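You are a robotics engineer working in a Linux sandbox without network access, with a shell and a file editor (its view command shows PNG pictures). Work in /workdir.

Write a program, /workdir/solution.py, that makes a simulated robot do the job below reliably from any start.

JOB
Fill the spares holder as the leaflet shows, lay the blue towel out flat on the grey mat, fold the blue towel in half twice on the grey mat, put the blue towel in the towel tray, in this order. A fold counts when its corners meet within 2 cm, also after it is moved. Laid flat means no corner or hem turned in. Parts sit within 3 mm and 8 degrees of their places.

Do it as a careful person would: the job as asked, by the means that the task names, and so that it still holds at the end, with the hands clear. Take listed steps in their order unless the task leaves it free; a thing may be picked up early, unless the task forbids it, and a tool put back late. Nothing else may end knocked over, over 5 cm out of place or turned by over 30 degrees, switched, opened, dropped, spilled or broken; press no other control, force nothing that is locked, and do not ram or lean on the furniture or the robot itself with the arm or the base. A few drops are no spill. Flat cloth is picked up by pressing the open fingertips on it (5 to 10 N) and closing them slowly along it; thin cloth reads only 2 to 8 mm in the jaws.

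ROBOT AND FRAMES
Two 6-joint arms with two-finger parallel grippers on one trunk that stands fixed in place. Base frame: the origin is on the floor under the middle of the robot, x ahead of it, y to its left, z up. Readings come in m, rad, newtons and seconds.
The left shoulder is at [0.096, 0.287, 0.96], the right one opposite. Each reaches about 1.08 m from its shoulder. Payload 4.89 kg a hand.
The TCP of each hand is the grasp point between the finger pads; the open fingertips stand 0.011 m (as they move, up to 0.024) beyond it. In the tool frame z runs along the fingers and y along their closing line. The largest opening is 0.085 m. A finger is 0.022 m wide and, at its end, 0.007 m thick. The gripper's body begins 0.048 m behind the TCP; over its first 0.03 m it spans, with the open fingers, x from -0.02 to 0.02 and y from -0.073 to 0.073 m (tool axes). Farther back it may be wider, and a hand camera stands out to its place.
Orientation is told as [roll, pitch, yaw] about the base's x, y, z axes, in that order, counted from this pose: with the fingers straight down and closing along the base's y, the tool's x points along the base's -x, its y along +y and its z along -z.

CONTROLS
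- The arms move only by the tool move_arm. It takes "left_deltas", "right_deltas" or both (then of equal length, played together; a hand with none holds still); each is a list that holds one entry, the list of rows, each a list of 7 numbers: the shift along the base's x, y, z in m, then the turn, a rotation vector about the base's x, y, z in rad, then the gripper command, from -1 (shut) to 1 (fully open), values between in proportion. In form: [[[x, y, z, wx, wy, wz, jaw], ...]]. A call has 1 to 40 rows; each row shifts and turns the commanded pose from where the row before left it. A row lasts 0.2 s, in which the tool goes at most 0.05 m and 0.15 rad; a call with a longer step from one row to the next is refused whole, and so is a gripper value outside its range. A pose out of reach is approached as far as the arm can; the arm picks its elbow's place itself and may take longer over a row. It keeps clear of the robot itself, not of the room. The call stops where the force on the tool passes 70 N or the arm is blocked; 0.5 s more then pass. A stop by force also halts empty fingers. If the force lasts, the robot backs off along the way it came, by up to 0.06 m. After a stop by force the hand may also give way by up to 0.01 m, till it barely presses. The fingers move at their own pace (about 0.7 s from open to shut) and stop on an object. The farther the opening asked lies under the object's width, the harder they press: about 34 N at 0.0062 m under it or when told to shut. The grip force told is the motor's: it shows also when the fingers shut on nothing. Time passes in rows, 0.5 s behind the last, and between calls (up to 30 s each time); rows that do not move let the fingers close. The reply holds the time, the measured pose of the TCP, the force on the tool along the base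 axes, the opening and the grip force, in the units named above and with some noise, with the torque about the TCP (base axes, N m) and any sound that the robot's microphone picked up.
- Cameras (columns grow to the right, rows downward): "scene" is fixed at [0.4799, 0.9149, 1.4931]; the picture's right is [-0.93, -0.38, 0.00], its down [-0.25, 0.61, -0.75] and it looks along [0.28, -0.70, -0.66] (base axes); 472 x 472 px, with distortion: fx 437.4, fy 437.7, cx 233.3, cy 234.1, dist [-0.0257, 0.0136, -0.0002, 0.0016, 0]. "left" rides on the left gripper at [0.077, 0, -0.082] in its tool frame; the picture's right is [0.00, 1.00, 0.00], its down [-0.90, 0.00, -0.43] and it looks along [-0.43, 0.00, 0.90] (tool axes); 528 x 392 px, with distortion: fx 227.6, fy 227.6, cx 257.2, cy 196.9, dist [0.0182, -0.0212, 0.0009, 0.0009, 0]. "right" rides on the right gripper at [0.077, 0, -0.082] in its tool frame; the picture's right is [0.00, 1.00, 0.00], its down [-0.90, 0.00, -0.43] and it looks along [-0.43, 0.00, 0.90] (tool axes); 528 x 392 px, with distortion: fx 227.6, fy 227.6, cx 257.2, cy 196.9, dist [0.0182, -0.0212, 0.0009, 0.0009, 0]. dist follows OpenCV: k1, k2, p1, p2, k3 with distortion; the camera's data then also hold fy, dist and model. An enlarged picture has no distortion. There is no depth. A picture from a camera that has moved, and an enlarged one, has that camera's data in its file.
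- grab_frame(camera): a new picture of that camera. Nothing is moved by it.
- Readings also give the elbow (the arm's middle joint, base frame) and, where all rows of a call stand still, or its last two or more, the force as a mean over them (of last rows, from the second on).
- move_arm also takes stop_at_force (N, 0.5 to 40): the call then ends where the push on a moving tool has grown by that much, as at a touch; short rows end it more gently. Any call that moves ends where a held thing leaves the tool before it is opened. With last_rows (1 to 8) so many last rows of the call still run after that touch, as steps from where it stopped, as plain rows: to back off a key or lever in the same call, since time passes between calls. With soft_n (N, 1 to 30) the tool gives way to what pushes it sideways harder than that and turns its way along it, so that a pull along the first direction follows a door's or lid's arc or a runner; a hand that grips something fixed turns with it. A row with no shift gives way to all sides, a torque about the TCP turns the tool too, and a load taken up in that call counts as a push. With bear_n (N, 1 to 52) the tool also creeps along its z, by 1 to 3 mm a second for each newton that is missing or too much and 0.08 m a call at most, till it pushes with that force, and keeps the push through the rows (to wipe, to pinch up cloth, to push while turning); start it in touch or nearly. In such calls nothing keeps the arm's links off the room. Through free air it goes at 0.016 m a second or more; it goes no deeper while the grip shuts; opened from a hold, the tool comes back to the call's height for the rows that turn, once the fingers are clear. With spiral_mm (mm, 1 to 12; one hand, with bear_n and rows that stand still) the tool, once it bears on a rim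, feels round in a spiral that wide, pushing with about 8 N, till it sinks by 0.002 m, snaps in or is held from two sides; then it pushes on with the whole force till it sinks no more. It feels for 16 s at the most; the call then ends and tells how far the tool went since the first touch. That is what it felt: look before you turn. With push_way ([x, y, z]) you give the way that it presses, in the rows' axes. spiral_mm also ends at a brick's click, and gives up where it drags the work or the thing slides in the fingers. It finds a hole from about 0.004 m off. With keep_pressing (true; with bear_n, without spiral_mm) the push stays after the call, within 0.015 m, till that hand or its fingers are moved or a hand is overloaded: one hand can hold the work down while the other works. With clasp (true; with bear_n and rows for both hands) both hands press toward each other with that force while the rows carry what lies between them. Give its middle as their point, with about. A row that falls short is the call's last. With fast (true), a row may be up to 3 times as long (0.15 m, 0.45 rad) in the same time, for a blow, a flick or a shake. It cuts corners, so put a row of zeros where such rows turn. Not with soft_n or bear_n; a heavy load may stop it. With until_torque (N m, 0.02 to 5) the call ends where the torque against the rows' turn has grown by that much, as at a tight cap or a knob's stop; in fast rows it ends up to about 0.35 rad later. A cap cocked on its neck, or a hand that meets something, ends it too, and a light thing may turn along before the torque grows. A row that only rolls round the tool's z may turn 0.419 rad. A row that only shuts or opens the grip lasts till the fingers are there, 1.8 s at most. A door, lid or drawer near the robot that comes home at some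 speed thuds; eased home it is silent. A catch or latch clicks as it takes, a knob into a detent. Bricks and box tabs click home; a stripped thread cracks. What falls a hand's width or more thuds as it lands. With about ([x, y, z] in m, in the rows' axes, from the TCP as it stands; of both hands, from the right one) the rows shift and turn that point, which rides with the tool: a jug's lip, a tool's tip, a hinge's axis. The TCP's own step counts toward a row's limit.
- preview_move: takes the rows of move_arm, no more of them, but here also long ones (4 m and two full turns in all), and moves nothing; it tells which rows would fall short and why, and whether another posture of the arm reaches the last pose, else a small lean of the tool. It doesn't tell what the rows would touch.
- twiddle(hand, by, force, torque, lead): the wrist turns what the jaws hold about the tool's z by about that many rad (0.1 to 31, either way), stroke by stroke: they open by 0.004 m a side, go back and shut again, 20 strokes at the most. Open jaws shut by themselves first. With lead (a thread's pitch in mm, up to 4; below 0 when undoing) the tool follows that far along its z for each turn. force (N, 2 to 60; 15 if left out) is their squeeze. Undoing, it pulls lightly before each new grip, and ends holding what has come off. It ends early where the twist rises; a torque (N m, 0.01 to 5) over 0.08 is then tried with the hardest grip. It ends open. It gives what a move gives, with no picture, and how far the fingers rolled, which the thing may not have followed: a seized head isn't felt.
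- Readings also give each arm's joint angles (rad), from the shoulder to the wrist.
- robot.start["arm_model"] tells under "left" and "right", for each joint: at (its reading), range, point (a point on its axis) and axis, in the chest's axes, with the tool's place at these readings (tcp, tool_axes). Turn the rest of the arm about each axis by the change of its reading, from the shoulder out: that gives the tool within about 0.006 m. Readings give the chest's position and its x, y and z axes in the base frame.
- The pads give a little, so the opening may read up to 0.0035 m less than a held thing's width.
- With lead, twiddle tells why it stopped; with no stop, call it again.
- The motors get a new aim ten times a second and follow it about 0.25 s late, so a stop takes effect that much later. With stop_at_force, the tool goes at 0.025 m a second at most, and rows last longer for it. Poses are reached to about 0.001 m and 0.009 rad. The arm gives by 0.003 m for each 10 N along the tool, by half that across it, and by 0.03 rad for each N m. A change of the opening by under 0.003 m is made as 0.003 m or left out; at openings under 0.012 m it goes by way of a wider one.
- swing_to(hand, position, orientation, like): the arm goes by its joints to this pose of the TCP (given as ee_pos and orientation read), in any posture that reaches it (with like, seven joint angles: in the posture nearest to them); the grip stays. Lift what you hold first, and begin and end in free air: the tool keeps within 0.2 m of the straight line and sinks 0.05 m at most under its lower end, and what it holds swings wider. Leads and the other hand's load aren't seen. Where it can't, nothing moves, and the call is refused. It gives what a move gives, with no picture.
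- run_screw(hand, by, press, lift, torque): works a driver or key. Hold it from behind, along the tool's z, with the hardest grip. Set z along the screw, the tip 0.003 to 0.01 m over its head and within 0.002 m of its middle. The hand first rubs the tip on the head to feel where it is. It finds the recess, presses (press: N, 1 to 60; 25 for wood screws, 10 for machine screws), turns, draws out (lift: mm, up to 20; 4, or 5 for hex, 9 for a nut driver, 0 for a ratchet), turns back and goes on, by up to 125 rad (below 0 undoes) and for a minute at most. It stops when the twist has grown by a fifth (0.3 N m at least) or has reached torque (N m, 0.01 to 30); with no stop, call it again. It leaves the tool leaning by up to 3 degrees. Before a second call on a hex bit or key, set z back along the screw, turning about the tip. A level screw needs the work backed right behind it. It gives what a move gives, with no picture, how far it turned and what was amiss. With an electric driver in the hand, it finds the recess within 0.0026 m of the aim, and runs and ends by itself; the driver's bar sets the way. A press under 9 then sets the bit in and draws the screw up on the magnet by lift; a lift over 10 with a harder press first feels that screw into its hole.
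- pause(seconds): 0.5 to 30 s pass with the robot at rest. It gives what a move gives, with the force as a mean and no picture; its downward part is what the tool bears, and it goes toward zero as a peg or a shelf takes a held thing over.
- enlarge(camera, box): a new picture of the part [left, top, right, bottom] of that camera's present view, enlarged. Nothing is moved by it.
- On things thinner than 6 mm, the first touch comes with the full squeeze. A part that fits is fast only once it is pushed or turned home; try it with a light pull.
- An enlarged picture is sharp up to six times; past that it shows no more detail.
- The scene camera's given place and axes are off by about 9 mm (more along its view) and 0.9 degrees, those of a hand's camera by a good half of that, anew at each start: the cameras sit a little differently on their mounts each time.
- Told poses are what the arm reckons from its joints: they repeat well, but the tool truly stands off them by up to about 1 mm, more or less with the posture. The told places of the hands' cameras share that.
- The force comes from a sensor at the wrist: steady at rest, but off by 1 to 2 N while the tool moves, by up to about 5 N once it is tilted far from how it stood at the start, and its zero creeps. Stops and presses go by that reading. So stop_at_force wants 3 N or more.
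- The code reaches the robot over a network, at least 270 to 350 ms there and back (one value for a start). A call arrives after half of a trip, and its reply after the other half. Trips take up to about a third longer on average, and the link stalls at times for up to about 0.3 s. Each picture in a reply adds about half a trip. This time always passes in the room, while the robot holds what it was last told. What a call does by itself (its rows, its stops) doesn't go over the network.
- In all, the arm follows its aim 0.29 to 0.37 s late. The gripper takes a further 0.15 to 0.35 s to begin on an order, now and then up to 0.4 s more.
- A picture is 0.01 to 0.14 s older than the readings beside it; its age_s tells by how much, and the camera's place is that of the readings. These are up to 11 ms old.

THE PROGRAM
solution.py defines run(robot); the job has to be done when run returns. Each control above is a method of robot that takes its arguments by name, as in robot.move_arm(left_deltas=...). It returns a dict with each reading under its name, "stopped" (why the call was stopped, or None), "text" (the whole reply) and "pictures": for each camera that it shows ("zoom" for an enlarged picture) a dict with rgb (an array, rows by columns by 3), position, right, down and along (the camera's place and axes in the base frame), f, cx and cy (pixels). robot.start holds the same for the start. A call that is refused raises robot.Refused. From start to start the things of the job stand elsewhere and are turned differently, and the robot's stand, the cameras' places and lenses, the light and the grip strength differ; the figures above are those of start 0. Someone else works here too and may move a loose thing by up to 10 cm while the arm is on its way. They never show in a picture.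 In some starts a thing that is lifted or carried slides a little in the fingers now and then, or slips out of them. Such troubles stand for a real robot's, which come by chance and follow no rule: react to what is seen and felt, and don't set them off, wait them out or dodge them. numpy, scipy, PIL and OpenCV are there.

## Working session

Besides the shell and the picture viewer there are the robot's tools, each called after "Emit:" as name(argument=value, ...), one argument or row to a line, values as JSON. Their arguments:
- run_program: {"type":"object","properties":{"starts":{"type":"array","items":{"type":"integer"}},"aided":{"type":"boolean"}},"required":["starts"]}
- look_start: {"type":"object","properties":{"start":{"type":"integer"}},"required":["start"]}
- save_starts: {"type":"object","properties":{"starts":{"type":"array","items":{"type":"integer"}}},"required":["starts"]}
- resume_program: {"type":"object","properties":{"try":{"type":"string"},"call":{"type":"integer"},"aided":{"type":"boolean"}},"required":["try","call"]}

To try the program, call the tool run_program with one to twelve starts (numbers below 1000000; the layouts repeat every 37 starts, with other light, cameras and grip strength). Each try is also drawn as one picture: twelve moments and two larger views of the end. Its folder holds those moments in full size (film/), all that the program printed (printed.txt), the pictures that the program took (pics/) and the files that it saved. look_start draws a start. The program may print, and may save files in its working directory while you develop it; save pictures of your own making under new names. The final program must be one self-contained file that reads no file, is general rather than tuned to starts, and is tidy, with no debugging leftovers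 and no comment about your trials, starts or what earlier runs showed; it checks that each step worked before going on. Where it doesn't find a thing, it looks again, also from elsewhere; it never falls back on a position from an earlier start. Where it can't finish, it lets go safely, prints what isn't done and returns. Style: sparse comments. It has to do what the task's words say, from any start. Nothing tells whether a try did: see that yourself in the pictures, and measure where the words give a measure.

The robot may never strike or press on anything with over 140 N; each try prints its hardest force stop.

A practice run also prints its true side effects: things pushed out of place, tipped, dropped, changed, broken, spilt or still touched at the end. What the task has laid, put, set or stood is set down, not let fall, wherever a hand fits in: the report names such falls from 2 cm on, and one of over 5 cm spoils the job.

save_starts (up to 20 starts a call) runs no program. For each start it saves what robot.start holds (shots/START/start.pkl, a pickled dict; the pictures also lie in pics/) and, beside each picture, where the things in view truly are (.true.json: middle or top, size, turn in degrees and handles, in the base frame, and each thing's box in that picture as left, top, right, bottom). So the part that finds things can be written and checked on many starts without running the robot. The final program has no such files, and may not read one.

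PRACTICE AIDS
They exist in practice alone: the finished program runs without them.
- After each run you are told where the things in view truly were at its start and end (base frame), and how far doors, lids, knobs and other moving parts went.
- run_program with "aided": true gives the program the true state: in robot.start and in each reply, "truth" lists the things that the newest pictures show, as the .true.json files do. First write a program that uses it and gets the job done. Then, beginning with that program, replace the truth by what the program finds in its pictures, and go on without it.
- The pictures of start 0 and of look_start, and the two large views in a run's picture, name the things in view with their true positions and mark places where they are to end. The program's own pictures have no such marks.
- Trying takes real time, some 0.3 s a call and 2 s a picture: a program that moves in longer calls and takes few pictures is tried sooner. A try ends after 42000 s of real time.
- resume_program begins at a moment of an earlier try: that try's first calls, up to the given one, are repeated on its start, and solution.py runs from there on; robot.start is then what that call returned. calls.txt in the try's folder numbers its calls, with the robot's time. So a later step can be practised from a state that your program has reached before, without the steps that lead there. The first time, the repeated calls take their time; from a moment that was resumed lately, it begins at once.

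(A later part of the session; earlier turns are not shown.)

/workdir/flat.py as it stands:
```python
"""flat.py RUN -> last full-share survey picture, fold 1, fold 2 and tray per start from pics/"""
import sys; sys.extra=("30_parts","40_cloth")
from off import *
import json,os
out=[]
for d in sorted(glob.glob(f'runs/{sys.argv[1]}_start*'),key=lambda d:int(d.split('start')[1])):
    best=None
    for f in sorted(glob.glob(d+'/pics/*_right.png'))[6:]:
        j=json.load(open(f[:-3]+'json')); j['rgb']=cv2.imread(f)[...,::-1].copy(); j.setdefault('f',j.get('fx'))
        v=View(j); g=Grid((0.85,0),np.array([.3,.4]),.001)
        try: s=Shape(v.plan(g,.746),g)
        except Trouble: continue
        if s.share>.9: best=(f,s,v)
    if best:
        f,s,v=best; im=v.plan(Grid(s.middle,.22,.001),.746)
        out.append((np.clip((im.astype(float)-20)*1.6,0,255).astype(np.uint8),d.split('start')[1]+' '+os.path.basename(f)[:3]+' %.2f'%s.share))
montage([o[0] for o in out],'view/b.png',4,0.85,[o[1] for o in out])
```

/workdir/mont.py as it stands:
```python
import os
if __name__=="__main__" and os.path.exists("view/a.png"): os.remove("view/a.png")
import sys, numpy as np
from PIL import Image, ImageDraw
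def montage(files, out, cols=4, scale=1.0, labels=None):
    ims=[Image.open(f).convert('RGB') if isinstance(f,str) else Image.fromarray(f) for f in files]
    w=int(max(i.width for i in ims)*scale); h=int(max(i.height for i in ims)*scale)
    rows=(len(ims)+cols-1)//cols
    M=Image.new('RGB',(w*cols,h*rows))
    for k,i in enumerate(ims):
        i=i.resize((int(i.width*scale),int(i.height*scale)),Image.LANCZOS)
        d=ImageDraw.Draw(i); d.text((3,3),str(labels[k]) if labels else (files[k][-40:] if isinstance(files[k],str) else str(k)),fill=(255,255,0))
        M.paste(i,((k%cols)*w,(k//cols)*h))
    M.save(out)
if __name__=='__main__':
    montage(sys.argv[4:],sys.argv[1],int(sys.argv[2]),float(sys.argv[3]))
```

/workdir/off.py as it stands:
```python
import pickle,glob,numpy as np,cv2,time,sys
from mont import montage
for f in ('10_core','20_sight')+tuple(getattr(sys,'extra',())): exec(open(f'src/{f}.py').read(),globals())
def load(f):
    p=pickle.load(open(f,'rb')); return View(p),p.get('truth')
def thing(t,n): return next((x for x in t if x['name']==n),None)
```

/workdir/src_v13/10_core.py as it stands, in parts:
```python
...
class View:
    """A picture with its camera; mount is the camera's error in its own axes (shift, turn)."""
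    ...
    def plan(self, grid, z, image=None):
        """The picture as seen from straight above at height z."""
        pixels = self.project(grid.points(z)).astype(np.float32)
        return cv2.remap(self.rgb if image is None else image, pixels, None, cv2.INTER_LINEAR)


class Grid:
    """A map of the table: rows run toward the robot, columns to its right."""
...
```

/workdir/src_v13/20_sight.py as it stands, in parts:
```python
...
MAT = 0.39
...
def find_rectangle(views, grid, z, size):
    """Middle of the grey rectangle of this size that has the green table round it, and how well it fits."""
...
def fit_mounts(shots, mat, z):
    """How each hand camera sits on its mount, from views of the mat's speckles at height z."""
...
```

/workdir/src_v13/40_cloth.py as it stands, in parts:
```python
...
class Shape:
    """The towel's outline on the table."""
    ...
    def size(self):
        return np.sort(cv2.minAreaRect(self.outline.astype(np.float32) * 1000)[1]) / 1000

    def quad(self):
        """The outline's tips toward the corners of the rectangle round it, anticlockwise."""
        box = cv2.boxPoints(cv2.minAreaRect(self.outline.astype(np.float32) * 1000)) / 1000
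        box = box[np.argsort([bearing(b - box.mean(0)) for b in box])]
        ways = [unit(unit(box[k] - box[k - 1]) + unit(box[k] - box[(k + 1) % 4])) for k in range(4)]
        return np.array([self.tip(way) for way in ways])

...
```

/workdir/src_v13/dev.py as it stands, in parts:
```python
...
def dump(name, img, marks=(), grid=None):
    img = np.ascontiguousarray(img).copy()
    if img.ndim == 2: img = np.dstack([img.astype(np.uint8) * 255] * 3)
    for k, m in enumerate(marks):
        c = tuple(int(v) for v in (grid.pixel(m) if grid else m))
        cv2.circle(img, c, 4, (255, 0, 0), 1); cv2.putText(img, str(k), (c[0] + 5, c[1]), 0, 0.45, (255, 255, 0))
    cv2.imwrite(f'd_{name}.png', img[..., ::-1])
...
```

Emit:
run_program(
  starts=[77,78,79,80,81,82,83,84,85,86,87,88],
)

```text
start 77: the program ran to its end; ended at 684 s after 280 calls; force stops 0; side effects: none; picture: runs/044_start77/film.png
truly, at the start (base frame, m): wide torch cup middle [0.662, 0.274, 0.764], turned -68.0 degrees; wide torch cup middle [0.731, 0.523, 0.764], turned 66.0 degrees; gas lens middle [0.725, 0.305, 0.762], turned 122.0 degrees; gas lens middle [0.61, 0.211, 0.762], turned -109.0 degrees; gas lens middle [0.658, 0.331, 0.762], turned 57.0 degrees; small torch cup middle [0.649, 0.453, 0.763], turned 165.0 degrees; small torch cup middle [0.769, 0.317, 0.763], turned -27.0 degrees; small torch cup middle [0.716, 0.444, 0.763], turned -19.0 degrees; torch back cap middle [0.707, 0.401, 0.761], turned -24.0 degrees; torch back cap middle [0.749, 0.372, 0.761], turned 107.0 degrees; blue towel middle [0.718, -0.394, 0.757], its own corners [[0.696, -0.399, 0.741], [0.7, -0.478, 0.745], [0.681, -0.431, 0.778], [0.807, -0.306, 0.741]], 28% lying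 open; grey mat top [0.821, 0.0, 0.744], turned -90.0 degrees; towel tray top [0.971, -0.345, 0.744], turned -90.0 degrees
truly, at the end (base frame, m): wide torch cup middle [0.895, 0.374, 0.769], turned -106.0 degrees; wide torch cup middle [0.896, 0.422, 0.769], turned 57.0 degrees; gas lens middle [0.895, 0.246, 0.767], turned 133.0 degrees; gas lens middle [0.895, 0.287, 0.767], turned -95.0 degrees; gas lens middle [0.895, 0.329, 0.767], turned 60.0 degrees; small torch cup middle [0.847, 0.378, 0.769], turned 160.0 degrees; small torch cup middle [0.848, 0.423, 0.769], turned -17.0 degrees; small torch cup middle [0.848, 0.334, 0.768], turned -66.0 degrees; torch back cap middle [0.848, 0.246, 0.766], turned -34.0 degrees; torch back cap middle [0.848, 0.289, 0.766], turned 102.0 degrees; blue towel middle [0.955, -0.343, 0.748], its own corners [[0.879, -0.287, 0.757], [0.875, -0.281, 0.745], [0.878, -0.282, 0.747], [0.877, -0.28, 0.749]], 26% lying open; grey mat top [0.821, 0.0, 0.744], turned -90.0 degrees; towel tray top [0.971, -0.345, 0.744], turned -90.0 degrees
The job is done.

start 78: the program ran to its end; ended at 1482 s after 610 calls; force stops 0; side effects: none; picture: runs/044_start78/film.png
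truly, at the start (base frame, m): wide torch cup middle [0.666, 0.243, 0.764], turned 11.0 degrees; wide torch cup middle [0.87, 0.546, 0.764], turned 82.0 degrees; gas lens middle [0.678, 0.339, 0.762], turned -170.0 degrees; gas lens middle [0.681, 0.422, 0.762], turned -151.0 degrees; gas lens middle [0.725, 0.438, 0.762], turned 9.0 degrees; small torch cup middle [0.653, 0.298, 0.763], turned 95.0 degrees; small torch cup middle [0.714, 0.496, 0.763], turned 55.0 degrees; small torch cup middle [0.658, 0.498, 0.763], turned -164.0 degrees; torch back cap middle [0.777, 0.415, 0.761], turned -69.0 degrees; torch back cap middle [0.811, 0.258, 0.761], turned 119.0 degrees; blue towel middle [0.748, -0.35, 0.76], its own corners [[0.714, -0.356, 0.741], [0.72, -0.44, 0.763], [0.685, -0.37, 0.773], [0.824, -0.25, 0.741]], 24% lying open; grey mat top [0.821, 0.0, 0.744], turned -90.0 degrees; towel tray top [0.971, -0.345, 0.744], turned -90.0 degrees
truly, at the end (base frame, m): wide torch cup middle [0.896, 0.374, 0.769], turned -24.0 degrees; wide torch cup middle [0.894, 0.422, 0.769], turned 75.0 degrees; gas lens middle [0.895, 0.246, 0.767], turned -171.0 degrees; gas lens middle [0.895, 0.329, 0.767], turned -156.0 degrees; gas lens middle [0.896, 0.288, 0.767], turned 2.0 degrees; small torch cup middle [0.848, 0.423, 0.769], turned 107.0 degrees; small torch cup middle [0.848, 0.378, 0.769], turned 47.0 degrees; small torch cup middle [0.847, 0.334, 0.769], turned -177.0 degrees; torch back cap middle [0.847, 0.289, 0.766], turned -77.0 degrees; torch back cap middle [0.848, 0.246, 0.766], turned 119.0 degrees; blue towel middle [0.976, -0.354, 0.748], its own corners [[0.908, -0.281, 0.759], [0.91, -0.282, 0.759], [0.903, -0.286, 0.747], [0.909, -0.286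, 0.755]], 26% lying open; grey mat top [0.821, 0.0, 0.744], turned -90.0 degrees; towel tray top [0.971, -0.345, 0.744], turned -90.0 degrees
The job is done.

start 79: the program ran to its end; ended at 660 s after 274 calls; force stops 0; side effects: none; picture: runs/044_start79/film.png
truly, at the start (base frame, m): wide torch cup middle [0.688, 0.378, 0.764], turned -140.0 degrees; wide torch cup middle [0.77, 0.372, 0.764], turned -141.0 degrees; gas lens middle [0.695, 0.294, 0.762], turned -126.0 degrees; gas lens middle [0.76, 0.29, 0.762], turned 47.0 degrees; gas lens middle [0.643, 0.293, 0.762], turned -179.0 degrees; small torch cup middle [0.713, 0.425, 0.763], turned -87.0 degrees; small torch cup middle [0.88, 0.569, 0.763], turned -69.0 degrees; small torch cup middle [0.681, 0.492, 0.763], turned 134.0 degrees; torch back cap middle [0.73, 0.52, 0.761], turned 12.0 degrees; torch back cap middle [0.774, 0.54, 0.761], turned 45.0 degrees; blue towel middle [0.727, -0.348, 0.756], its own corners [[0.704, -0.353, 0.741], [0.71, -0.423, 0.752], [0.696, -0.379, 0.766], [0.826, -0.274, 0.741]], 29% lying open; grey mat top [0.821, 0.05, 0.744], turned -90.0 degrees; towel tray top [0.971, -0.295, 0.744], turned -90.0 degrees
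truly, at the end (base frame, m): wide torch cup middle [0.896, 0.425, 0.769], turned -86.0 degrees; wide torch cup middle [0.896, 0.473, 0.769], turned -134.0 degrees; gas lens middle [0.895, 0.337, 0.767], turned -119.0 degrees; gas lens middle [0.896, 0.295, 0.767], turned 53.0 degrees; gas lens middle [0.896, 0.38, 0.767], turned -168.0 degrees; small torch cup middle [0.847, 0.384, 0.769], turned -88.0 degrees; small torch cup middle [0.847, 0.472, 0.769], turned -75.0 degrees; small torch cup middle [0.848, 0.429, 0.769], turned 128.0 degrees; torch back cap middle [0.847, 0.339, 0.766], turned -1.0 degrees; torch back cap middle [0.847, 0.295, 0.766], turned 26.0 degrees; blue towel middle [0.99, -0.303, 0.748], its own corners [[0.929, -0.233, 0.754], [0.914, -0.231, 0.746], [0.919, -0.23, 0.75], [0.928, -0.23, 0.752]], 27% lying open; grey mat top [0.821, 0.05, 0.744], turned -90.0 degrees; towel tray top [0.971, -0.295, 0.744], turned -90.0 degrees
The job is done.

start 80: the program ran to its end; ended at 768 s after 327 calls; force stops 0; side effects: none; picture: runs/044_start80/film.png
truly, at the start (base frame, m): wide torch cup middle [0.788, 0.308, 0.764], turned 91.0 degrees; wide torch cup middle [0.718, 0.379, 0.764], turned -155.0 degrees; gas lens middle [0.709, 0.324, 0.762], turned -46.0 degrees; gas lens middle [0.745, 0.456, 0.762], turned 60.0 degrees; gas lens middle [0.653, 0.358, 0.762], turned -138.0 degrees; small torch cup middle [0.661, 0.484, 0.763], turned 116.0 degrees; small torch cup middle [0.91, 0.536, 0.763], turned -67.0 degrees; small torch cup middle [0.744, 0.508, 0.763], turned -62.0 degrees; torch back cap middle [0.765, 0.417, 0.761], turned 82.0 degrees; torch back cap middle [0.828, 0.262, 0.761], turned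 -165.0 degrees; blue towel middle [0.714, -0.3, 0.757], its own corners [[0.696, -0.297, 0.741], [0.65, -0.346, 0.762], [0.658, -0.325, 0.76], [0.816, -0.24, 0.741]], 24% lying open; grey mat top [0.821, 0.05, 0.744], turned -90.0 degrees; towel tray top [0.971, -0.295, 0.744], turned -90.0 degrees
truly, at the end (base frame, m): wide torch cup middle [0.896, 0.473, 0.769], turned 103.0 degrees; wide torch cup middle [0.896, 0.425, 0.769], turned -90.0 degrees; gas lens middle [0.896, 0.38, 0.767], turned -40.0 degrees; gas lens middle [0.895, 0.295, 0.767], turned 70.0 degrees; gas lens middle [0.895, 0.338, 0.767], turned -137.0 degrees; small torch cup middle [0.847, 0.384, 0.769], turned 108.0 degrees; small torch cup middle [0.847, 0.428, 0.769], turned -73.0 degrees; small torch cup middle [0.848, 0.473, 0.769], turned -65.0 degrees; torch back cap middle [0.847, 0.339, 0.766], turned 76.0 degrees; torch back cap middle [0.847, 0.295, 0.766], turned -162.0 degrees; blue towel middle [0.985, -0.298, 0.749], its own corners [[0.918, -0.225, 0.745], [0.918, -0.231, 0.755], [0.918, -0.222, 0.752], [0.917, -0.224, 0.747]], 25% lying open; grey mat top [0.821, 0.05, 0.744], turned -90.0 degrees; towel tray top [0.971, -0.295, 0.744], turned -90.0 degrees
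The job is done.

start 81: the program ran to its end; ended at 801 s after 341 calls; force stops 0; side effects: none; picture: runs/044_start81/film.png
truly, at the start (base frame, m): wide torch cup middle [0.728, 0.295, 0.764], turned -89.0 degrees; wide torch cup middle [0.806, 0.318, 0.764], turned 99.0 degrees; gas lens middle [0.719, 0.524, 0.762], turned 103.0 degrees; gas lens middle [0.751, 0.428, 0.762], turned 38.0 degrees; gas lens middle [0.669, 0.302, 0.762], turned -34.0 degrees; small torch cup middle [0.951, 0.441, 0.763], turned 65.0 degrees; small torch cup middle [0.791, 0.408, 0.763], turned 179.0 degrees; small torch cup middle [0.675, 0.231, 0.763], turned -108.0 degrees; torch back cap middle [0.7, 0.48, 0.761], turned 96.0 degrees; torch back cap middle [0.729, 0.368, 0.761], turned 125.0 degrees; blue towel middle [0.711, -0.326, 0.757], its own corners [[0.69, -0.336, 0.741], [0.65, -0.386, 0.767], [0.698, -0.312, 0.778], [0.795, -0.24, 0.741]], 27% lying open; grey mat top [0.821, 0.0, 0.744], turned -90.0 degrees; towel tray top [0.971, -0.345, 0.744], turned -90.0 degrees
truly, at the end (base frame, m): wide torch cup middle [0.894, 0.422, 0.769], turned -78.0 degrees; wide torch cup middle [0.894, 0.374, 0.769], turned 56.0 degrees; gas lens middle [0.896, 0.33, 0.767], turned 90.0 degrees; gas lens middle [0.896, 0.289, 0.767], turned 34.0 degrees; gas lens middle [0.895, 0.245, 0.767], turned -26.0 degrees; small torch cup middle [0.847, 0.379, 0.768], turned 60.0 degrees; small torch cup middle [0.848, 0.423, 0.769], turned -179.0 degrees; small torch cup middle [0.847, 0.335, 0.769], turned -97.0 degrees; torch back cap middle [0.846, 0.245, 0.766], turned 79.0 degrees; torch back cap middle [0.848, 0.291, 0.766], turned 119.0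 degrees; blue towel middle [0.964, -0.343, 0.748], its own corners [[0.893, -0.275, 0.759], [0.895, -0.276, 0.76], [0.891, -0.274, 0.745], [0.892, -0.273, 0.747]], 26% lying open; grey mat top [0.821, 0.0, 0.744], turned -90.0 degrees; towel tray top [0.971, -0.345, 0.744], turned -90.0 degrees
The job is done.

start 82: the program ran to its end; ended at 655 s after 275 calls; force stops 0; side effects: none; picture: runs/044_start82/film.png
truly, at the start (base frame, m): wide torch cup middle [0.668, 0.314, 0.764], turned 2.0 degrees; wide torch cup middle [0.735, 0.473, 0.764], turned -166.0 degrees; gas lens middle [0.837, 0.515, 0.762], turned -136.0 degrees; gas lens middle [0.695, 0.389, 0.762], turned -129.0 degrees; gas lens middle [0.754, 0.272, 0.762], turned 14.0 degrees; small torch cup middle [0.851, 0.206, 0.763], turned 160.0 degrees; small torch cup middle [0.758, 0.397, 0.763], turned -149.0 degrees; small torch cup middle [0.74, 0.517, 0.763], turned -92.0 degrees; torch back cap middle [0.634, 0.241, 0.761], turned -77.0 degrees; torch back cap middle [0.641, 0.416, 0.761], turned 123.0 degrees; blue towel middle [0.725, -0.329, 0.756], its own corners [[0.701, -0.334, 0.741], [0.698, -0.406, 0.758], [0.691, -0.37, 0.768], [0.801, -0.249, 0.741]], 28% lying open; grey mat top [0.821, 0.0, 0.744], turned -90.0 degrees; towel tray top [0.971, -0.345, 0.744], turned -90.0 degrees
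truly, at the end (base frame, m): wide torch cup middle [0.896, 0.422, 0.769], turned 12.0 degrees; wide torch cup middle [0.896, 0.375, 0.769], turned 96.0 degrees; gas lens middle [0.894, 0.329, 0.767], turned -146.0 degrees; gas lens middle [0.896, 0.246, 0.767], turned -124.0 degrees; gas lens middle [0.895, 0.288, 0.767], turned 21.0 degrees; small torch cup middle [0.848, 0.335, 0.769], turned 169.0 degrees; small torch cup middle [0.848, 0.378, 0.769], turned -149.0 degrees; small torch cup middle [0.848, 0.423, 0.769], turned -101.0 degrees; torch back cap middle [0.847, 0.289, 0.766], turned -68.0 degrees; torch back cap middle [0.847, 0.245, 0.766], turned 111.0 degrees; blue towel middle [0.961, -0.344, 0.748], its own corners [[0.882, -0.286, 0.752], [0.884, -0.28, 0.745], [0.885, -0.278, 0.747], [0.882, -0.283, 0.748]], 26% lying open; grey mat top [0.821, 0.0, 0.744], turned -90.0 degrees; towel tray top [0.971, -0.345, 0.744], turned -90.0 degrees
The job is done.

start 83: the program ran to its end; ended at 781 s after 319 calls; force stops 0; side effects: none; picture: runs/044_start83/film.png
truly, at the start (base frame, m): wide torch cup middle [0.809, 0.452, 0.764], turned 16.0 degrees; wide torch cup middle [0.639, 0.214, 0.764], turned 86.0 degrees; gas lens middle [0.701, 0.32, 0.762], turned -171.0 degrees; gas lens middle [0.759, 0.366, 0.762], turned 137.0 degrees; gas lens middle [0.697, 0.508, 0.762], turned 137.0 degrees; small torch cup middle [0.652, 0.315, 0.763], turned -34.0 degrees; small torch cup middle [0.719, 0.279, 0.763], turned -32.0 degrees; small torch cup middle [0.697, 0.184, 0.763], turned 146.0 degrees; torch back cap middle [0.783, 0.27, 0.761], turned 87.0 degrees; torch back cap middle [0.762, 0.195, 0.761],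 turned 42.0 degrees; blue towel middle [0.739, -0.404, 0.757], its own corners [[0.717, -0.408, 0.741], [0.687, -0.466, 0.755], [0.683, -0.451, 0.759], [0.837, -0.312, 0.741]], 26% lying open; grey mat top [0.821, -0.05, 0.744], turned -90.0 degrees; towel tray top [0.971, -0.395, 0.744], turned -90.0 degrees
truly, at the end (base frame, m): wide torch cup middle [0.896, 0.373, 0.769], turned 11.0 degrees; wide torch cup middle [0.895, 0.324, 0.769], turned 51.0 degrees; gas lens middle [0.895, 0.196, 0.767], turned -146.0 degrees; gas lens middle [0.895, 0.279, 0.767], turned 139.0 degrees; gas lens middle [0.895, 0.237, 0.767], turned 128.0 degrees; small torch cup middle [0.848, 0.329, 0.769], turned -30.0 degrees; small torch cup middle [0.847, 0.372, 0.768], turned -23.0 degrees; small torch cup middle [0.848, 0.285, 0.769], turned 167.0 degrees; torch back cap middle [0.848, 0.196, 0.766], turned 83.0 degrees; torch back cap middle [0.848, 0.239, 0.766], turned 48.0 degrees; blue towel middle [0.958, -0.389, 0.748], its own corners [[0.886, -0.317, 0.751], [0.891, -0.321, 0.756], [0.884, -0.322, 0.745], [0.884, -0.321, 0.748]], 26% lying open; grey mat top [0.821, -0.05, 0.744], turned -90.0 degrees; towel tray top [0.971, -0.395, 0.744], turned -90.0 degrees
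The job is done.

start 84: the program ran to its end; ended at 802 s after 333 calls; force stops 0; side effects: none; picture: runs/044_start84/film.png
truly, at the start (base frame, m): wide torch cup middle [0.689, 0.389, 0.764], turned 172.0 degrees; wide torch cup middle [0.741, 0.451, 0.764], turned 10.0 degrees; gas lens middle [0.707, 0.284, 0.762], turned 6.0 degrees; gas lens middle [0.858, 0.496, 0.762], turned -151.0 degrees; gas lens middle [0.779, 0.27, 0.762], turned 70.0 degrees; small torch cup middle [0.723, 0.338, 0.763], turned 122.0 degrees; small torch cup middle [0.731, 0.377, 0.763], turned 90.0 degrees; small torch cup middle [0.651, 0.24, 0.763], turned -68.0 degrees; torch back cap middle [0.652, 0.329, 0.761], turned -102.0 degrees; torch back cap middle [0.687, 0.466, 0.761], turned -123.0 degrees; blue towel middle [0.738, -0.354, 0.757], its own corners [[0.721, -0.36, 0.741], [0.684, -0.41, 0.756], [0.687, -0.392, 0.76], [0.81, -0.264, 0.741]], 25% lying open; grey mat top [0.821, 0.0, 0.744], turned -90.0 degrees; towel tray top [0.973, -0.331, 0.744], turned -90.0 degrees
truly, at the end (base frame, m): wide torch cup middle [0.894, 0.374, 0.769], turned 123.0 degrees; wide torch cup middle [0.894, 0.422, 0.769], turned 9.0 degrees; gas lens middle [0.895, 0.287, 0.767], turned 11.0 degrees; gas lens middle [0.895, 0.329, 0.767], turned -162.0 degrees; gas lens middle [0.895, 0.246, 0.767], turned -41.0 degrees; small torch cup middle [0.847, 0.378, 0.769], turned 77.0 degrees; small torch cup middle [0.848, 0.335, 0.769], turned 88.0 degrees; small torch cup middle [0.848, 0.423, 0.769], turned -51.0 degrees; torch back cap middle [0.848, 0.289, 0.766], turned -102.0 degrees; torch back cap middle [0.848, 0.245, 0.766], turned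 -139.0 degrees; blue towel middle [0.965, -0.329, 0.748], its own corners [[0.894, -0.261, 0.749], [0.895, -0.258, 0.751], [0.892, -0.261, 0.753], [0.898, -0.259, 0.756]], 26% lying open; grey mat top [0.821, 0.0, 0.744], turned -90.0 degrees; towel tray top [0.973, -0.331, 0.744], turned -90.0 degrees
Looking at the parts again, because the gas lens slipped from the fingers.
The job is done.

start 85: the program ran to its end; ended at 688 s after 291 calls; force stops 0; side effects: none; picture: runs/044_start85/film.png
truly, at the start (base frame, m): wide torch cup middle [0.916, 0.502, 0.764], turned 17.0 degrees; wide torch cup middle [0.635, 0.382, 0.764], turned 23.0 degrees; gas lens middle [0.654, 0.265, 0.762], turned 2.0 degrees; gas lens middle [0.754, 0.248, 0.762], turned 51.0 degrees; gas lens middle [0.727, 0.38, 0.762], turned 128.0 degrees; small torch cup middle [0.684, 0.41, 0.763], turned -1.0 degrees; small torch cup middle [0.761, 0.293, 0.763], turned -43.0 degrees; small torch cup middle [0.72, 0.337, 0.763], turned -170.0 degrees; torch back cap middle [0.652, 0.226, 0.761], turned 134.0 degrees; torch back cap middle [0.752, 0.465, 0.761], turned -42.0 degrees; blue towel middle [0.727, -0.34, 0.757], its own corners [[0.705, -0.339, 0.741], [0.665, -0.396, 0.755], [0.669, -0.358, 0.768], [0.821, -0.258, 0.741]], 26% lying open; grey mat top [0.821, 0.0, 0.744], turned -90.0 degrees; towel tray top [0.971, -0.345, 0.744], turned -90.0 degrees
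truly, at the end (base frame, m): wide torch cup middle [0.894, 0.374, 0.769], turned -40.0 degrees; wide torch cup middle [0.896, 0.423, 0.769], turned 28.0 degrees; gas lens middle [0.894, 0.245, 0.767], turned 57.0 degrees; gas lens middle [0.894, 0.33, 0.767], turned 60.0 degrees; gas lens middle [0.894, 0.288, 0.767], turned 85.0 degrees; small torch cup middle [0.847, 0.423, 0.769], turned 0.0 degrees; small torch cup middle [0.848, 0.379, 0.769], turned -35.0 degrees; small torch cup middle [0.848, 0.335, 0.769], turned -168.0 degrees; torch back cap middle [0.847, 0.289, 0.766], turned 143.0 degrees; torch back cap middle [0.847, 0.245, 0.766], turned -57.0 degrees; blue towel middle [0.993, -0.362, 0.748], its own corners [[0.932, -0.286, 0.746], [0.929, -0.288, 0.747], [0.929, -0.285, 0.747], [0.931, -0.287, 0.756]], 26% lying open; grey mat top [0.821, 0.0, 0.744], turned -90.0 degrees; towel tray top [0.971, -0.345, 0.744], turned -90.0 degrees
The job is done.

start 86: the program ran to its end; ended at 695 s after 285 calls; force stops 0; side effects: none; picture: runs/044_start86/film.png
truly, at the start (base frame, m): wide torch cup middle [0.714, 0.247, 0.764], turned -164.0 degrees; wide torch cup middle [0.702, 0.401, 0.764], turned -145.0 degrees; gas lens middle [0.719, 0.324, 0.762], turned -139.0 degrees; gas lens middle [0.833, 0.334, 0.762], turned -134.0 degrees; gas lens middle [0.721, 0.149, 0.762], turned 71.0 degrees; small torch cup middle [0.901, 0.365, 0.763], turned -31.0 degrees; small torch cup middle [0.81, 0.186, 0.763], turned 43.0 degrees; small torch cup middle [0.765, 0.3, 0.763], turned -9.0 degrees; torch back cap middle [0.853, 0.413, 0.761], turned 40.0 degrees; torch back cap middle [0.812, 0.227, 0.761], turned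 82.0 degrees; blue towel middle [0.797, -0.514, 0.756], its own corners [[0.767, -0.522, 0.741], [0.74, -0.575, 0.767], [0.753, -0.545, 0.762], [0.863, -0.417, 0.741]], 28% lying open; grey mat top [0.871, -0.1, 0.744], turned -90.0 degrees; towel tray top [1.021, -0.445, 0.744], turned -90.0 degrees
truly, at the end (base frame, m): wide torch cup middle [0.945, 0.322, 0.769], turned -155.0 degrees; wide torch cup middle [0.945, 0.274, 0.769], turned 157.0 degrees; gas lens middle [0.946, 0.229, 0.767], turned -134.0 degrees; gas lens middle [0.945, 0.188, 0.767], turned -121.0 degrees; gas lens middle [0.946, 0.145, 0.767], turned 89.0 degrees; small torch cup middle [0.897, 0.234, 0.769], turned -30.0 degrees; small torch cup middle [0.897, 0.278, 0.769], turned 91.0 degrees; small torch cup middle [0.898, 0.323, 0.769], turned -6.0 degrees; torch back cap middle [0.898, 0.19, 0.766], turned 25.0 degrees; torch back cap middle [0.898, 0.146, 0.766], turned 79.0 degrees; blue towel middle [1.039, -0.463, 0.748], its own corners [[0.969, -0.391, 0.745], [0.972, -0.392, 0.749], [0.975, -0.387, 0.75], [0.977, -0.386, 0.754]], 26% lying open; grey mat top [0.871, -0.1, 0.744], turned -90.0 degrees; towel tray top [1.021, -0.445, 0.744], turned -90.0 degrees
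The job is done.

start 87: the program ran to its end; ended at 663 s after 280 calls; force stops 0; side effects: none; picture: runs/044_start87/film.png
truly, at the start (base frame, m): wide torch cup middle [0.681, 0.172, 0.764], turned -5.0 degrees; wide torch cup middle [0.804, 0.175, 0.764], turned 165.0 degrees; gas lens middle [1.019, 0.408, 0.762], turned -10.0 degrees; gas lens middle [0.8, 0.269, 0.762], turned -66.0 degrees; gas lens middle [0.738, 0.233, 0.762], turned -155.0 degrees; small torch cup middle [0.716, 0.283, 0.763], turned -84.0 degrees; small torch cup middle [0.788, 0.226, 0.763], turned -172.0 degrees; small torch cup middle [0.691, 0.231, 0.763], turned 41.0 degrees; torch back cap middle [0.846, 0.182, 0.761], turned 9.0 degrees; torch back cap middle [0.759, 0.368, 0.761], turned 25.0 degrees; blue towel middle [0.753, -0.431, 0.755], its own corners [[0.729, -0.438, 0.741], [0.697, -0.497, 0.755], [0.7, -0.474, 0.755], [0.839, -0.344, 0.741]], 27% lying open; grey mat top [0.871, -0.05, 0.744], turned -90.0 degrees; towel tray top [1.021, -0.395, 0.744], turned -90.0 degrees
truly, at the end (base frame, m): wide torch cup middle [0.946, 0.373, 0.769], turned 14.0 degrees; wide torch cup middle [0.944, 0.324, 0.769], turned 127.0 degrees; gas lens middle [0.944, 0.196, 0.767], turned -10.0 degrees; gas lens middle [0.945, 0.237, 0.767], turned -46.0 degrees; gas lens middle [0.945, 0.28, 0.767], turned -138.0 degrees; small torch cup middle [0.898, 0.285, 0.769], turned -71.0 degrees; small torch cup middle [0.898, 0.328, 0.769], turned -163.0 degrees; small torch cup middle [0.898, 0.373, 0.769], turned 56.0 degrees; torch back cap middle [0.897, 0.239, 0.766], turned 14.0 degrees; torch back cap middle [0.898, 0.196, 0.766], turned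 15.0 degrees; blue towel middle [1.015, -0.389, 0.748], its own corners [[0.951, -0.325, 0.752], [0.933, -0.32, 0.745], [0.937, -0.32, 0.753], [0.948, -0.323, 0.751]], 27% lying open; grey mat top [0.871, -0.05, 0.744], turned -90.0 degrees; towel tray top [1.021, -0.395, 0.744], turned -90.0 degrees
The job is done.

start 88: the program ran to its end; ended at 1294 s after 518 calls; force stops 0; side effects: none; picture: runs/044_start88/film.png
truly, at the start (base frame, m): wide torch cup middle [0.689, 0.318, 0.764], turned -164.0 degrees; wide torch cup middle [0.764, 0.204, 0.764], turned 88.0 degrees; gas lens middle [0.812, 0.445, 0.762], turned 85.0 degrees; gas lens middle [0.687, 0.417, 0.762], turned 85.0 degrees; gas lens middle [0.639, 0.178, 0.762], turned 112.0 degrees; small torch cup middle [0.705, 0.246, 0.763], turned -45.0 degrees; small torch cup middle [0.69, 0.176, 0.763], turned -102.0 degrees; small torch cup middle [0.701, 0.367, 0.763], turned -17.0 degrees; torch back cap middle [0.631, 0.338, 0.761], turned -112.0 degrees; torch back cap middle [0.784, 0.38, 0.761], turned -36.0 degrees; blue towel middle [0.717, -0.387, 0.757], its own corners [[0.698, -0.396, 0.741], [0.691, -0.466, 0.765], [0.684, -0.381, 0.772], [0.794, -0.292, 0.741]], 27% lying open; grey mat top [0.821, -0.05, 0.744], turned -90.0 degrees; towel tray top [0.971, -0.395, 0.744], turned -90.0 degrees
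truly, at the end (base frame, m): wide torch cup middle [0.896, 0.325, 0.769], turned 149.0 degrees; wide torch cup middle [0.894, 0.372, 0.769], turned 102.0 degrees; gas lens middle [0.896, 0.279, 0.767], turned 82.0 degrees; gas lens middle [0.895, 0.195, 0.767], turned 79.0 degrees; gas lens middle [0.896, 0.238, 0.767], turned 136.0 degrees; small torch cup middle [0.847, 0.284, 0.769], turned -29.0 degrees; small torch cup middle [0.848, 0.329, 0.769], turned -86.0 degrees; small torch cup middle [0.848, 0.372, 0.769], turned -14.0 degrees; torch back cap middle [0.847, 0.239, 0.766], turned -117.0 degrees; torch back cap middle [0.847, 0.196, 0.766], turned -49.0 degrees; blue towel middle [0.957, -0.397, 0.748], its own corners [[0.882, -0.331, 0.746], [0.887, -0.329, 0.746], [0.888, -0.331, 0.752], [0.881, -0.333, 0.745]], 26% lying open; grey mat top [0.821, -0.05, 0.744], turned -90.0 degrees; towel tray top [0.971, -0.395, 0.744], turned -90.0 degrees
Starting over, because the towel's corners don't meet.
The job is done.
```

```bash
cd /workdir; grep -n "note\|Spy\|truth" solution.py; python3 - <<'E'
import numpy as np,itertools
C={77:[[0.879,-0.287,0.757],[0.875,-0.281,0.745],[0.878,-0.282,0.747],[0.877,-0.28,0.749]],78:[[0.908,-0.281,0.759],[0.91,-0.282,0.759],[0.903,-0.286,0.747],[0.909,-0.286,0.755]],79:[[0.929,-0.233,0.754],[0.914,-0.231,0.746],[0.919,-0.23,0.75],[0.928,-0.23,0.752]],80:[[0.918,-0.225,0.745],[0.918,-0.231,0.755],[0.918,-0.222,0.752],[0.917,-0.224,0.747]],81:[[0.893,-0.275,0.759],[0.895,-0.276,0.76],[0.891,-0.274,0.745],[0.892,-0.273,0.747]],82:[[0.882,-0.286,0.752],[0.884,-0.28,0.745],[0.885,-0.278,0.747],[0.882,-0.283,0.748]],83:[[0.886,-0.317,0.751],[0.891,-0.321,0.756],[0.884,-0.322,0.745],[0.884,-0.321,0.748]],84:[[0.894,-0.261,0.749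],[0.895,-0.258,0.751],[0.892,-0.261,0.753],[0.898,-0.259,0.756]],85:[[0.932,-0.286,0.746],[0.929,-0.288,0.747],[0.929,-0.285,0.747],[0.931,-0.287,0.756]],86:[[0.969,-0.391,0.745],[0.972,-0.392,0.749],[0.975,-0.387,0.75],[0.977,-0.386,0.754]],87:[[0.951,-0.325,0.752],[0.933,-0.32,0.745],[0.937,-0.32,0.753],[0.948,-0.323,0.751]],88:[[0.882,-0.331,0.746],[0.887,-0.329,0.746],[0.888,-0.331,0.752],[0.881,-0.333,0.745]]}
for s,c in C.items():
    c=np.array(c); print(s,*['%.1f'%(1e3*max(np.linalg.norm((a-b)[:k]) for a,b in itertools.combinations(c,2))) for k in (3,2)],end=' | ')
import cv2,glob
from mont import montage
ims=[];lab=[]
for s in (87,79):
    fs=sorted(glob.glob(f'runs/044_start{s}/pics/*_zoom.png'))
    for f in fs[-10:]: ims.append(cv2.resize(cv2.imread(f)[...,::-1],(320,240))); lab.append(f'{s} '+f[-12:-9])
montage(ims,'view/a.png',5,1.0,lab)
E
python3 flat.py 044
```

```text
724:        """The part's exact place as seen from above it; its neighbours are noted anew."""
77 14.0 7.3 | 78 14.5 8.1 | 79 17.1 15.1 | 80 11.7 9.0 | 81 15.7 4.5 | 82 9.9 8.5 | 83 13.1 7.1 | 84 8.3 6.3 | 85 10.1 3.6 | 86 13.0 9.4 | 87 19.9 18.7 | 88 10.1 7.3 | 
```

View /workdir/view/a.png

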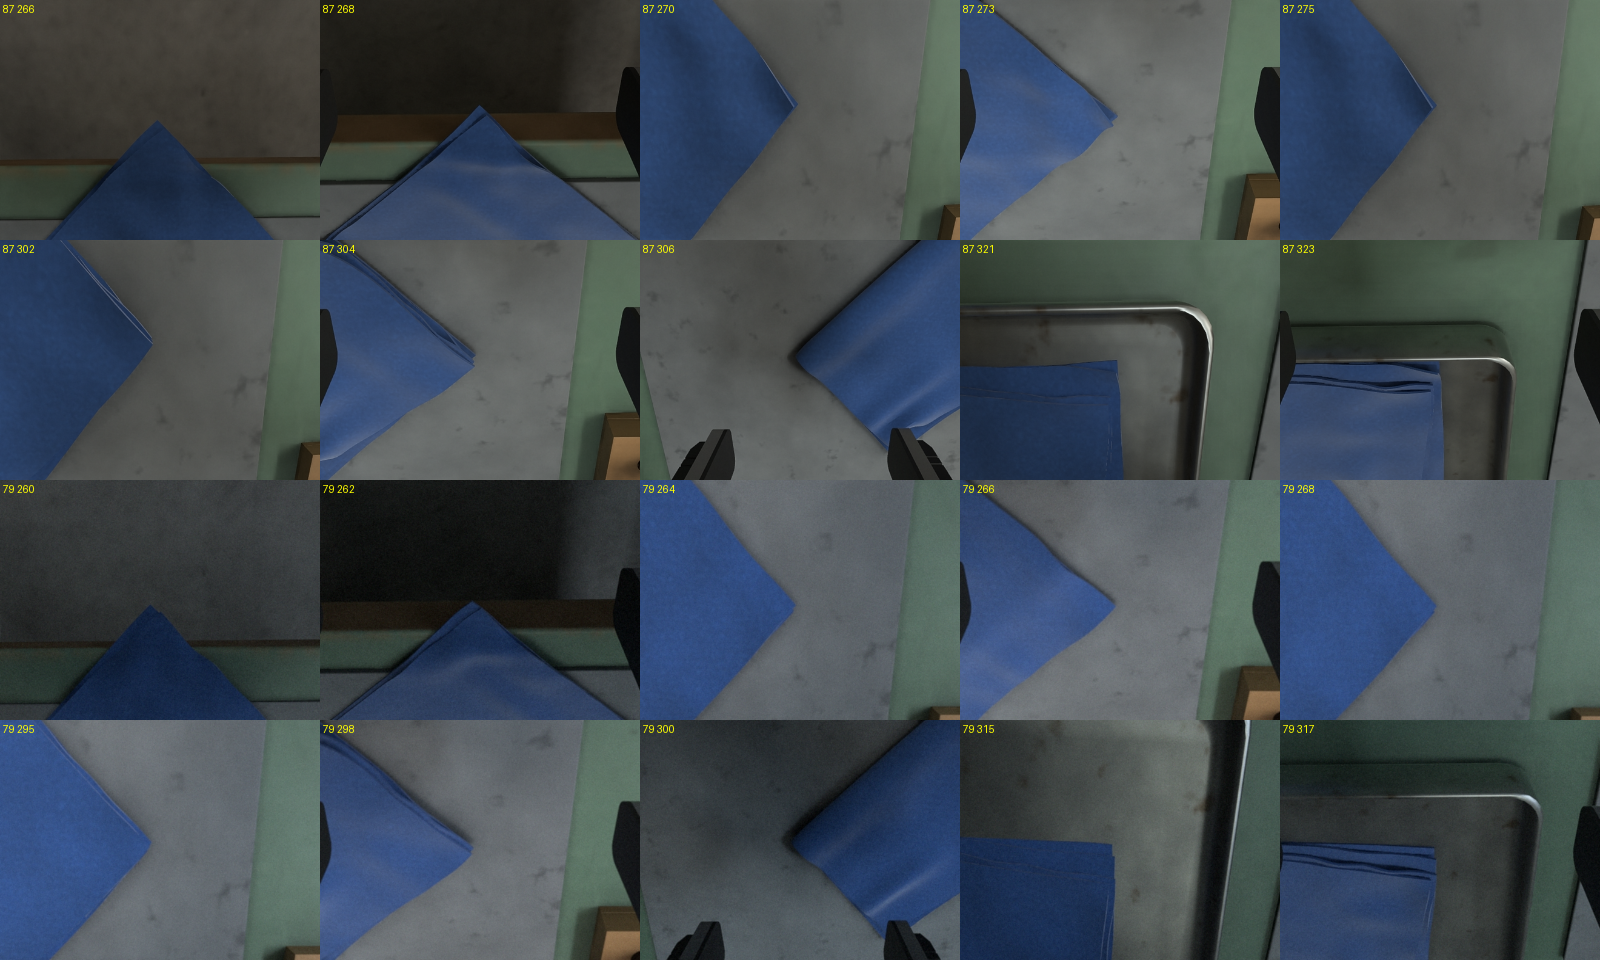

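View /workdir/view/b.png

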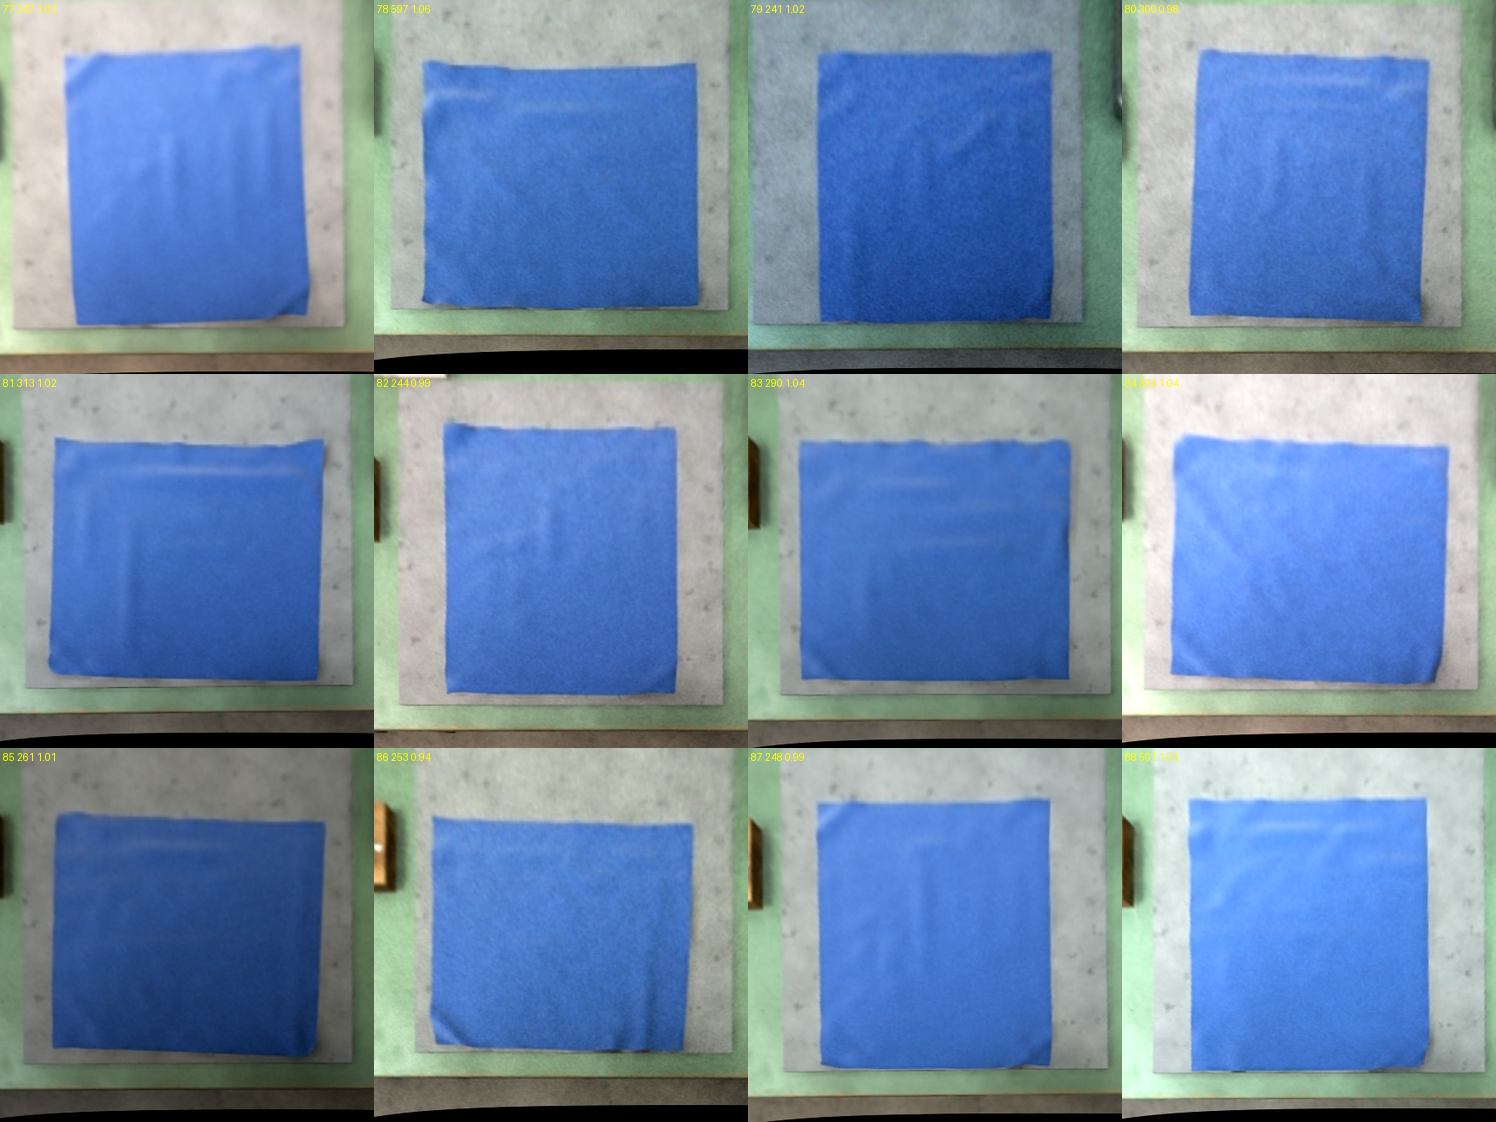

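```bash
cd /workdir && cat > t_st.py <<'E'
import sys; sys.extra=("30_parts","40_cloth")
from off import *
import json,os
from multiprocessing import Pool
def ld(f,m=None):
    j=json.load(open(f[:-3]+'json')); j['rgb']=cv2.imread(f)[...,::-1].copy(); j.setdefault('f',j.get('fx')); return View(j,m)
def one(d):
    c=d+'/mounts.pkl'
    if not os.path.exists(c):
        fs=[f for f in sorted(glob.glob(d+'/pics/*.png')) if not os.path.basename(f).startswith('000')][:10]
        shots=[(f.split('_')[-1][:-4],ld(f)) for f in fs]
        g=Grid((0.85,0),np.array([.45,.55]),.002)
        mat=find_rectangle([v for _,v in shots[:2]],g,.744,np.array([MAT,MAT]))[0]
        m=fit_mounts(shots,mat,.744); mat=find_rectangle([v for _,v in shots[:2]],g,.744,np.array([MAT,MAT]))[0]
        pickle.dump((m,mat),open(c,'wb'))
    m,mat=pickle.load(open(c,'rb')); g=Grid(mat+[0.02,-0.17],np.array([0.29,0.5]),0.001)
    fs=sorted(glob.glob(d+'/pics/*_right.png')); o=d[-2:]
    for f,w in ((fs[-3],(0,1)),(fs[-1],(-1,1))):
        s=Shape(ld(f,m['right']).plan(g,.746),g); q=s.quad(); q=np.roll(q,-np.argmax(q@w),0)
        o+=' | size %s share %.3f sides %s'%(np.round(s.size()*1e3),s.share,np.round(np.linalg.norm(q-np.roll(q,1,0),axis=1)*1e3))
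    z=sorted(glob.glob(d+'/pics/*_zoom.png'))
    return o,cv2.resize(cv2.imread(z[-3])[...,::-1],(264,198)),cv2.resize(cv2.imread(z[-1])[...,::-1],(264,198))
ds=[d for r in sys.argv[1:] for d in sorted(glob.glob(f'runs/{r}_start*')) if 'is done' in open(d+'/printed.txt').read()]
R=Pool(6).map(one,ds)
for r in R: print(r[0])
br=lambda im:np.clip(im*1.4,0,255).astype(np.uint8)
montage([br(r[1]) for r in R],'view/a.png',6,1.0,[d[-2:] for d in ds]); montage([br(r[2]) for r in R],'view/b.png',6,1.0,[d[-2:] for d in ds])
E
python3 t_st.py 043 044
```

```text
65 | size [149. 160.] share 0.262 sides [143. 154. 139. 147.] | size [146. 162.] share 0.262 sides [135. 155. 138. 152.]
66 | size [138. 165.] share 0.251 sides [155. 131. 159. 130.] | size [140. 166.] share 0.254 sides [153. 132. 158. 132.]
68 | size [144. 164.] share 0.257 sides [129. 148. 137. 160.] | size [154. 162.] share 0.268 sides [143. 155. 141. 144.]
69 | size [145. 166.] share 0.265 sides [131. 156. 136. 161.] | size [152. 163.] share 0.266 sides [138. 155. 144. 152.]
70 | size [138. 164.] share 0.250 sides [153. 133. 160. 129.] | size [139. 167.] share 0.255 sides [153. 132. 159. 132.]
71 | size [139. 165.] share 0.253 sides [152. 129. 159. 133.] | size [140. 169.] share 0.259 sides [154. 132. 158. 130.]
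72 | size [138. 164.] share 0.254 sides [156. 132. 159. 132.] | size [139. 165.] share 0.256 sides [157. 133. 157. 131.]
73 | size [139. 165.] share 0.251 sides [156. 135. 160. 128.] | size [139. 167.] share 0.254 sides [154. 133. 159. 131.]
74 | size [153. 166.] share 0.255 sides [143. 118. 156. 149.] | size [144. 165.] share 0.255 sides [152. 128. 158. 138.]
75 | size [146. 166.] share 0.256 sides [145. 124. 155. 142.] | size [145. 165.] share 0.258 sides [150. 132. 159. 135.]
76 | size [147. 164.] share 0.255 sides [145. 129. 155. 143.] | size [143. 169.] share 0.261 sides [150. 130. 163. 131.]
77 | size [138. 163.] share 0.249 sides [152. 132. 158. 127.] | size [139. 164.] share 0.255 sides [153. 132. 156. 130.]
78 | size [142. 164.] share 0.260 sides [130. 158. 139. 158.] | size [146. 161.] share 0.262 sides [139. 151. 134. 152.]
79 | size [140. 167.] share 0.258 sides [157. 134. 160. 128.] | size [140. 179.] share 0.268 sides [168. 131. 169. 122.]
80 | size [136. 167.] share 0.249 sides [158. 132. 159. 128.] | size [140. 166.] share 0.255 sides [158. 133. 153. 121.]
81 | size [143. 163.] share 0.258 sides [132. 156. 139. 154.] | size [146. 160.] share 0.260 sides [139. 153. 135. 150.]
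82 | size [137. 168.] share 0.255 sides [163. 130. 161. 125.] | size [140. 167.] share 0.255 sides [154. 134. 159. 131.]
83 | size [141. 161.] share 0.254 sides [134. 151. 137. 155.] | size [143. 161.] share 0.261 sides [137. 154. 133. 153.]
84 | size [144. 162.] share 0.258 sides [141. 151. 137. 149.] | size [146. 161.] share 0.258 sides [133. 154. 133. 154.]
85 | size [143. 159.] share 0.257 sides [134. 155. 137. 150.] | size [142. 161.] share 0.255 sides [130. 152. 135. 153.]
86 | size [143. 162.] share 0.258 sides [130. 154. 138. 156.] | size [149. 161.] share 0.264 sides [137. 148. 135. 149.]
87 | size [139. 164.] share 0.254 sides [155. 132. 158. 133.] | size [140. 174.] share 0.268 sides [155. 132. 162. 135.]
88 | size [139. 164.] share 0.252 sides [151. 131. 160. 129.] | size [143. 168.] share 0.263 sides [159. 130. 162. 133.]
```

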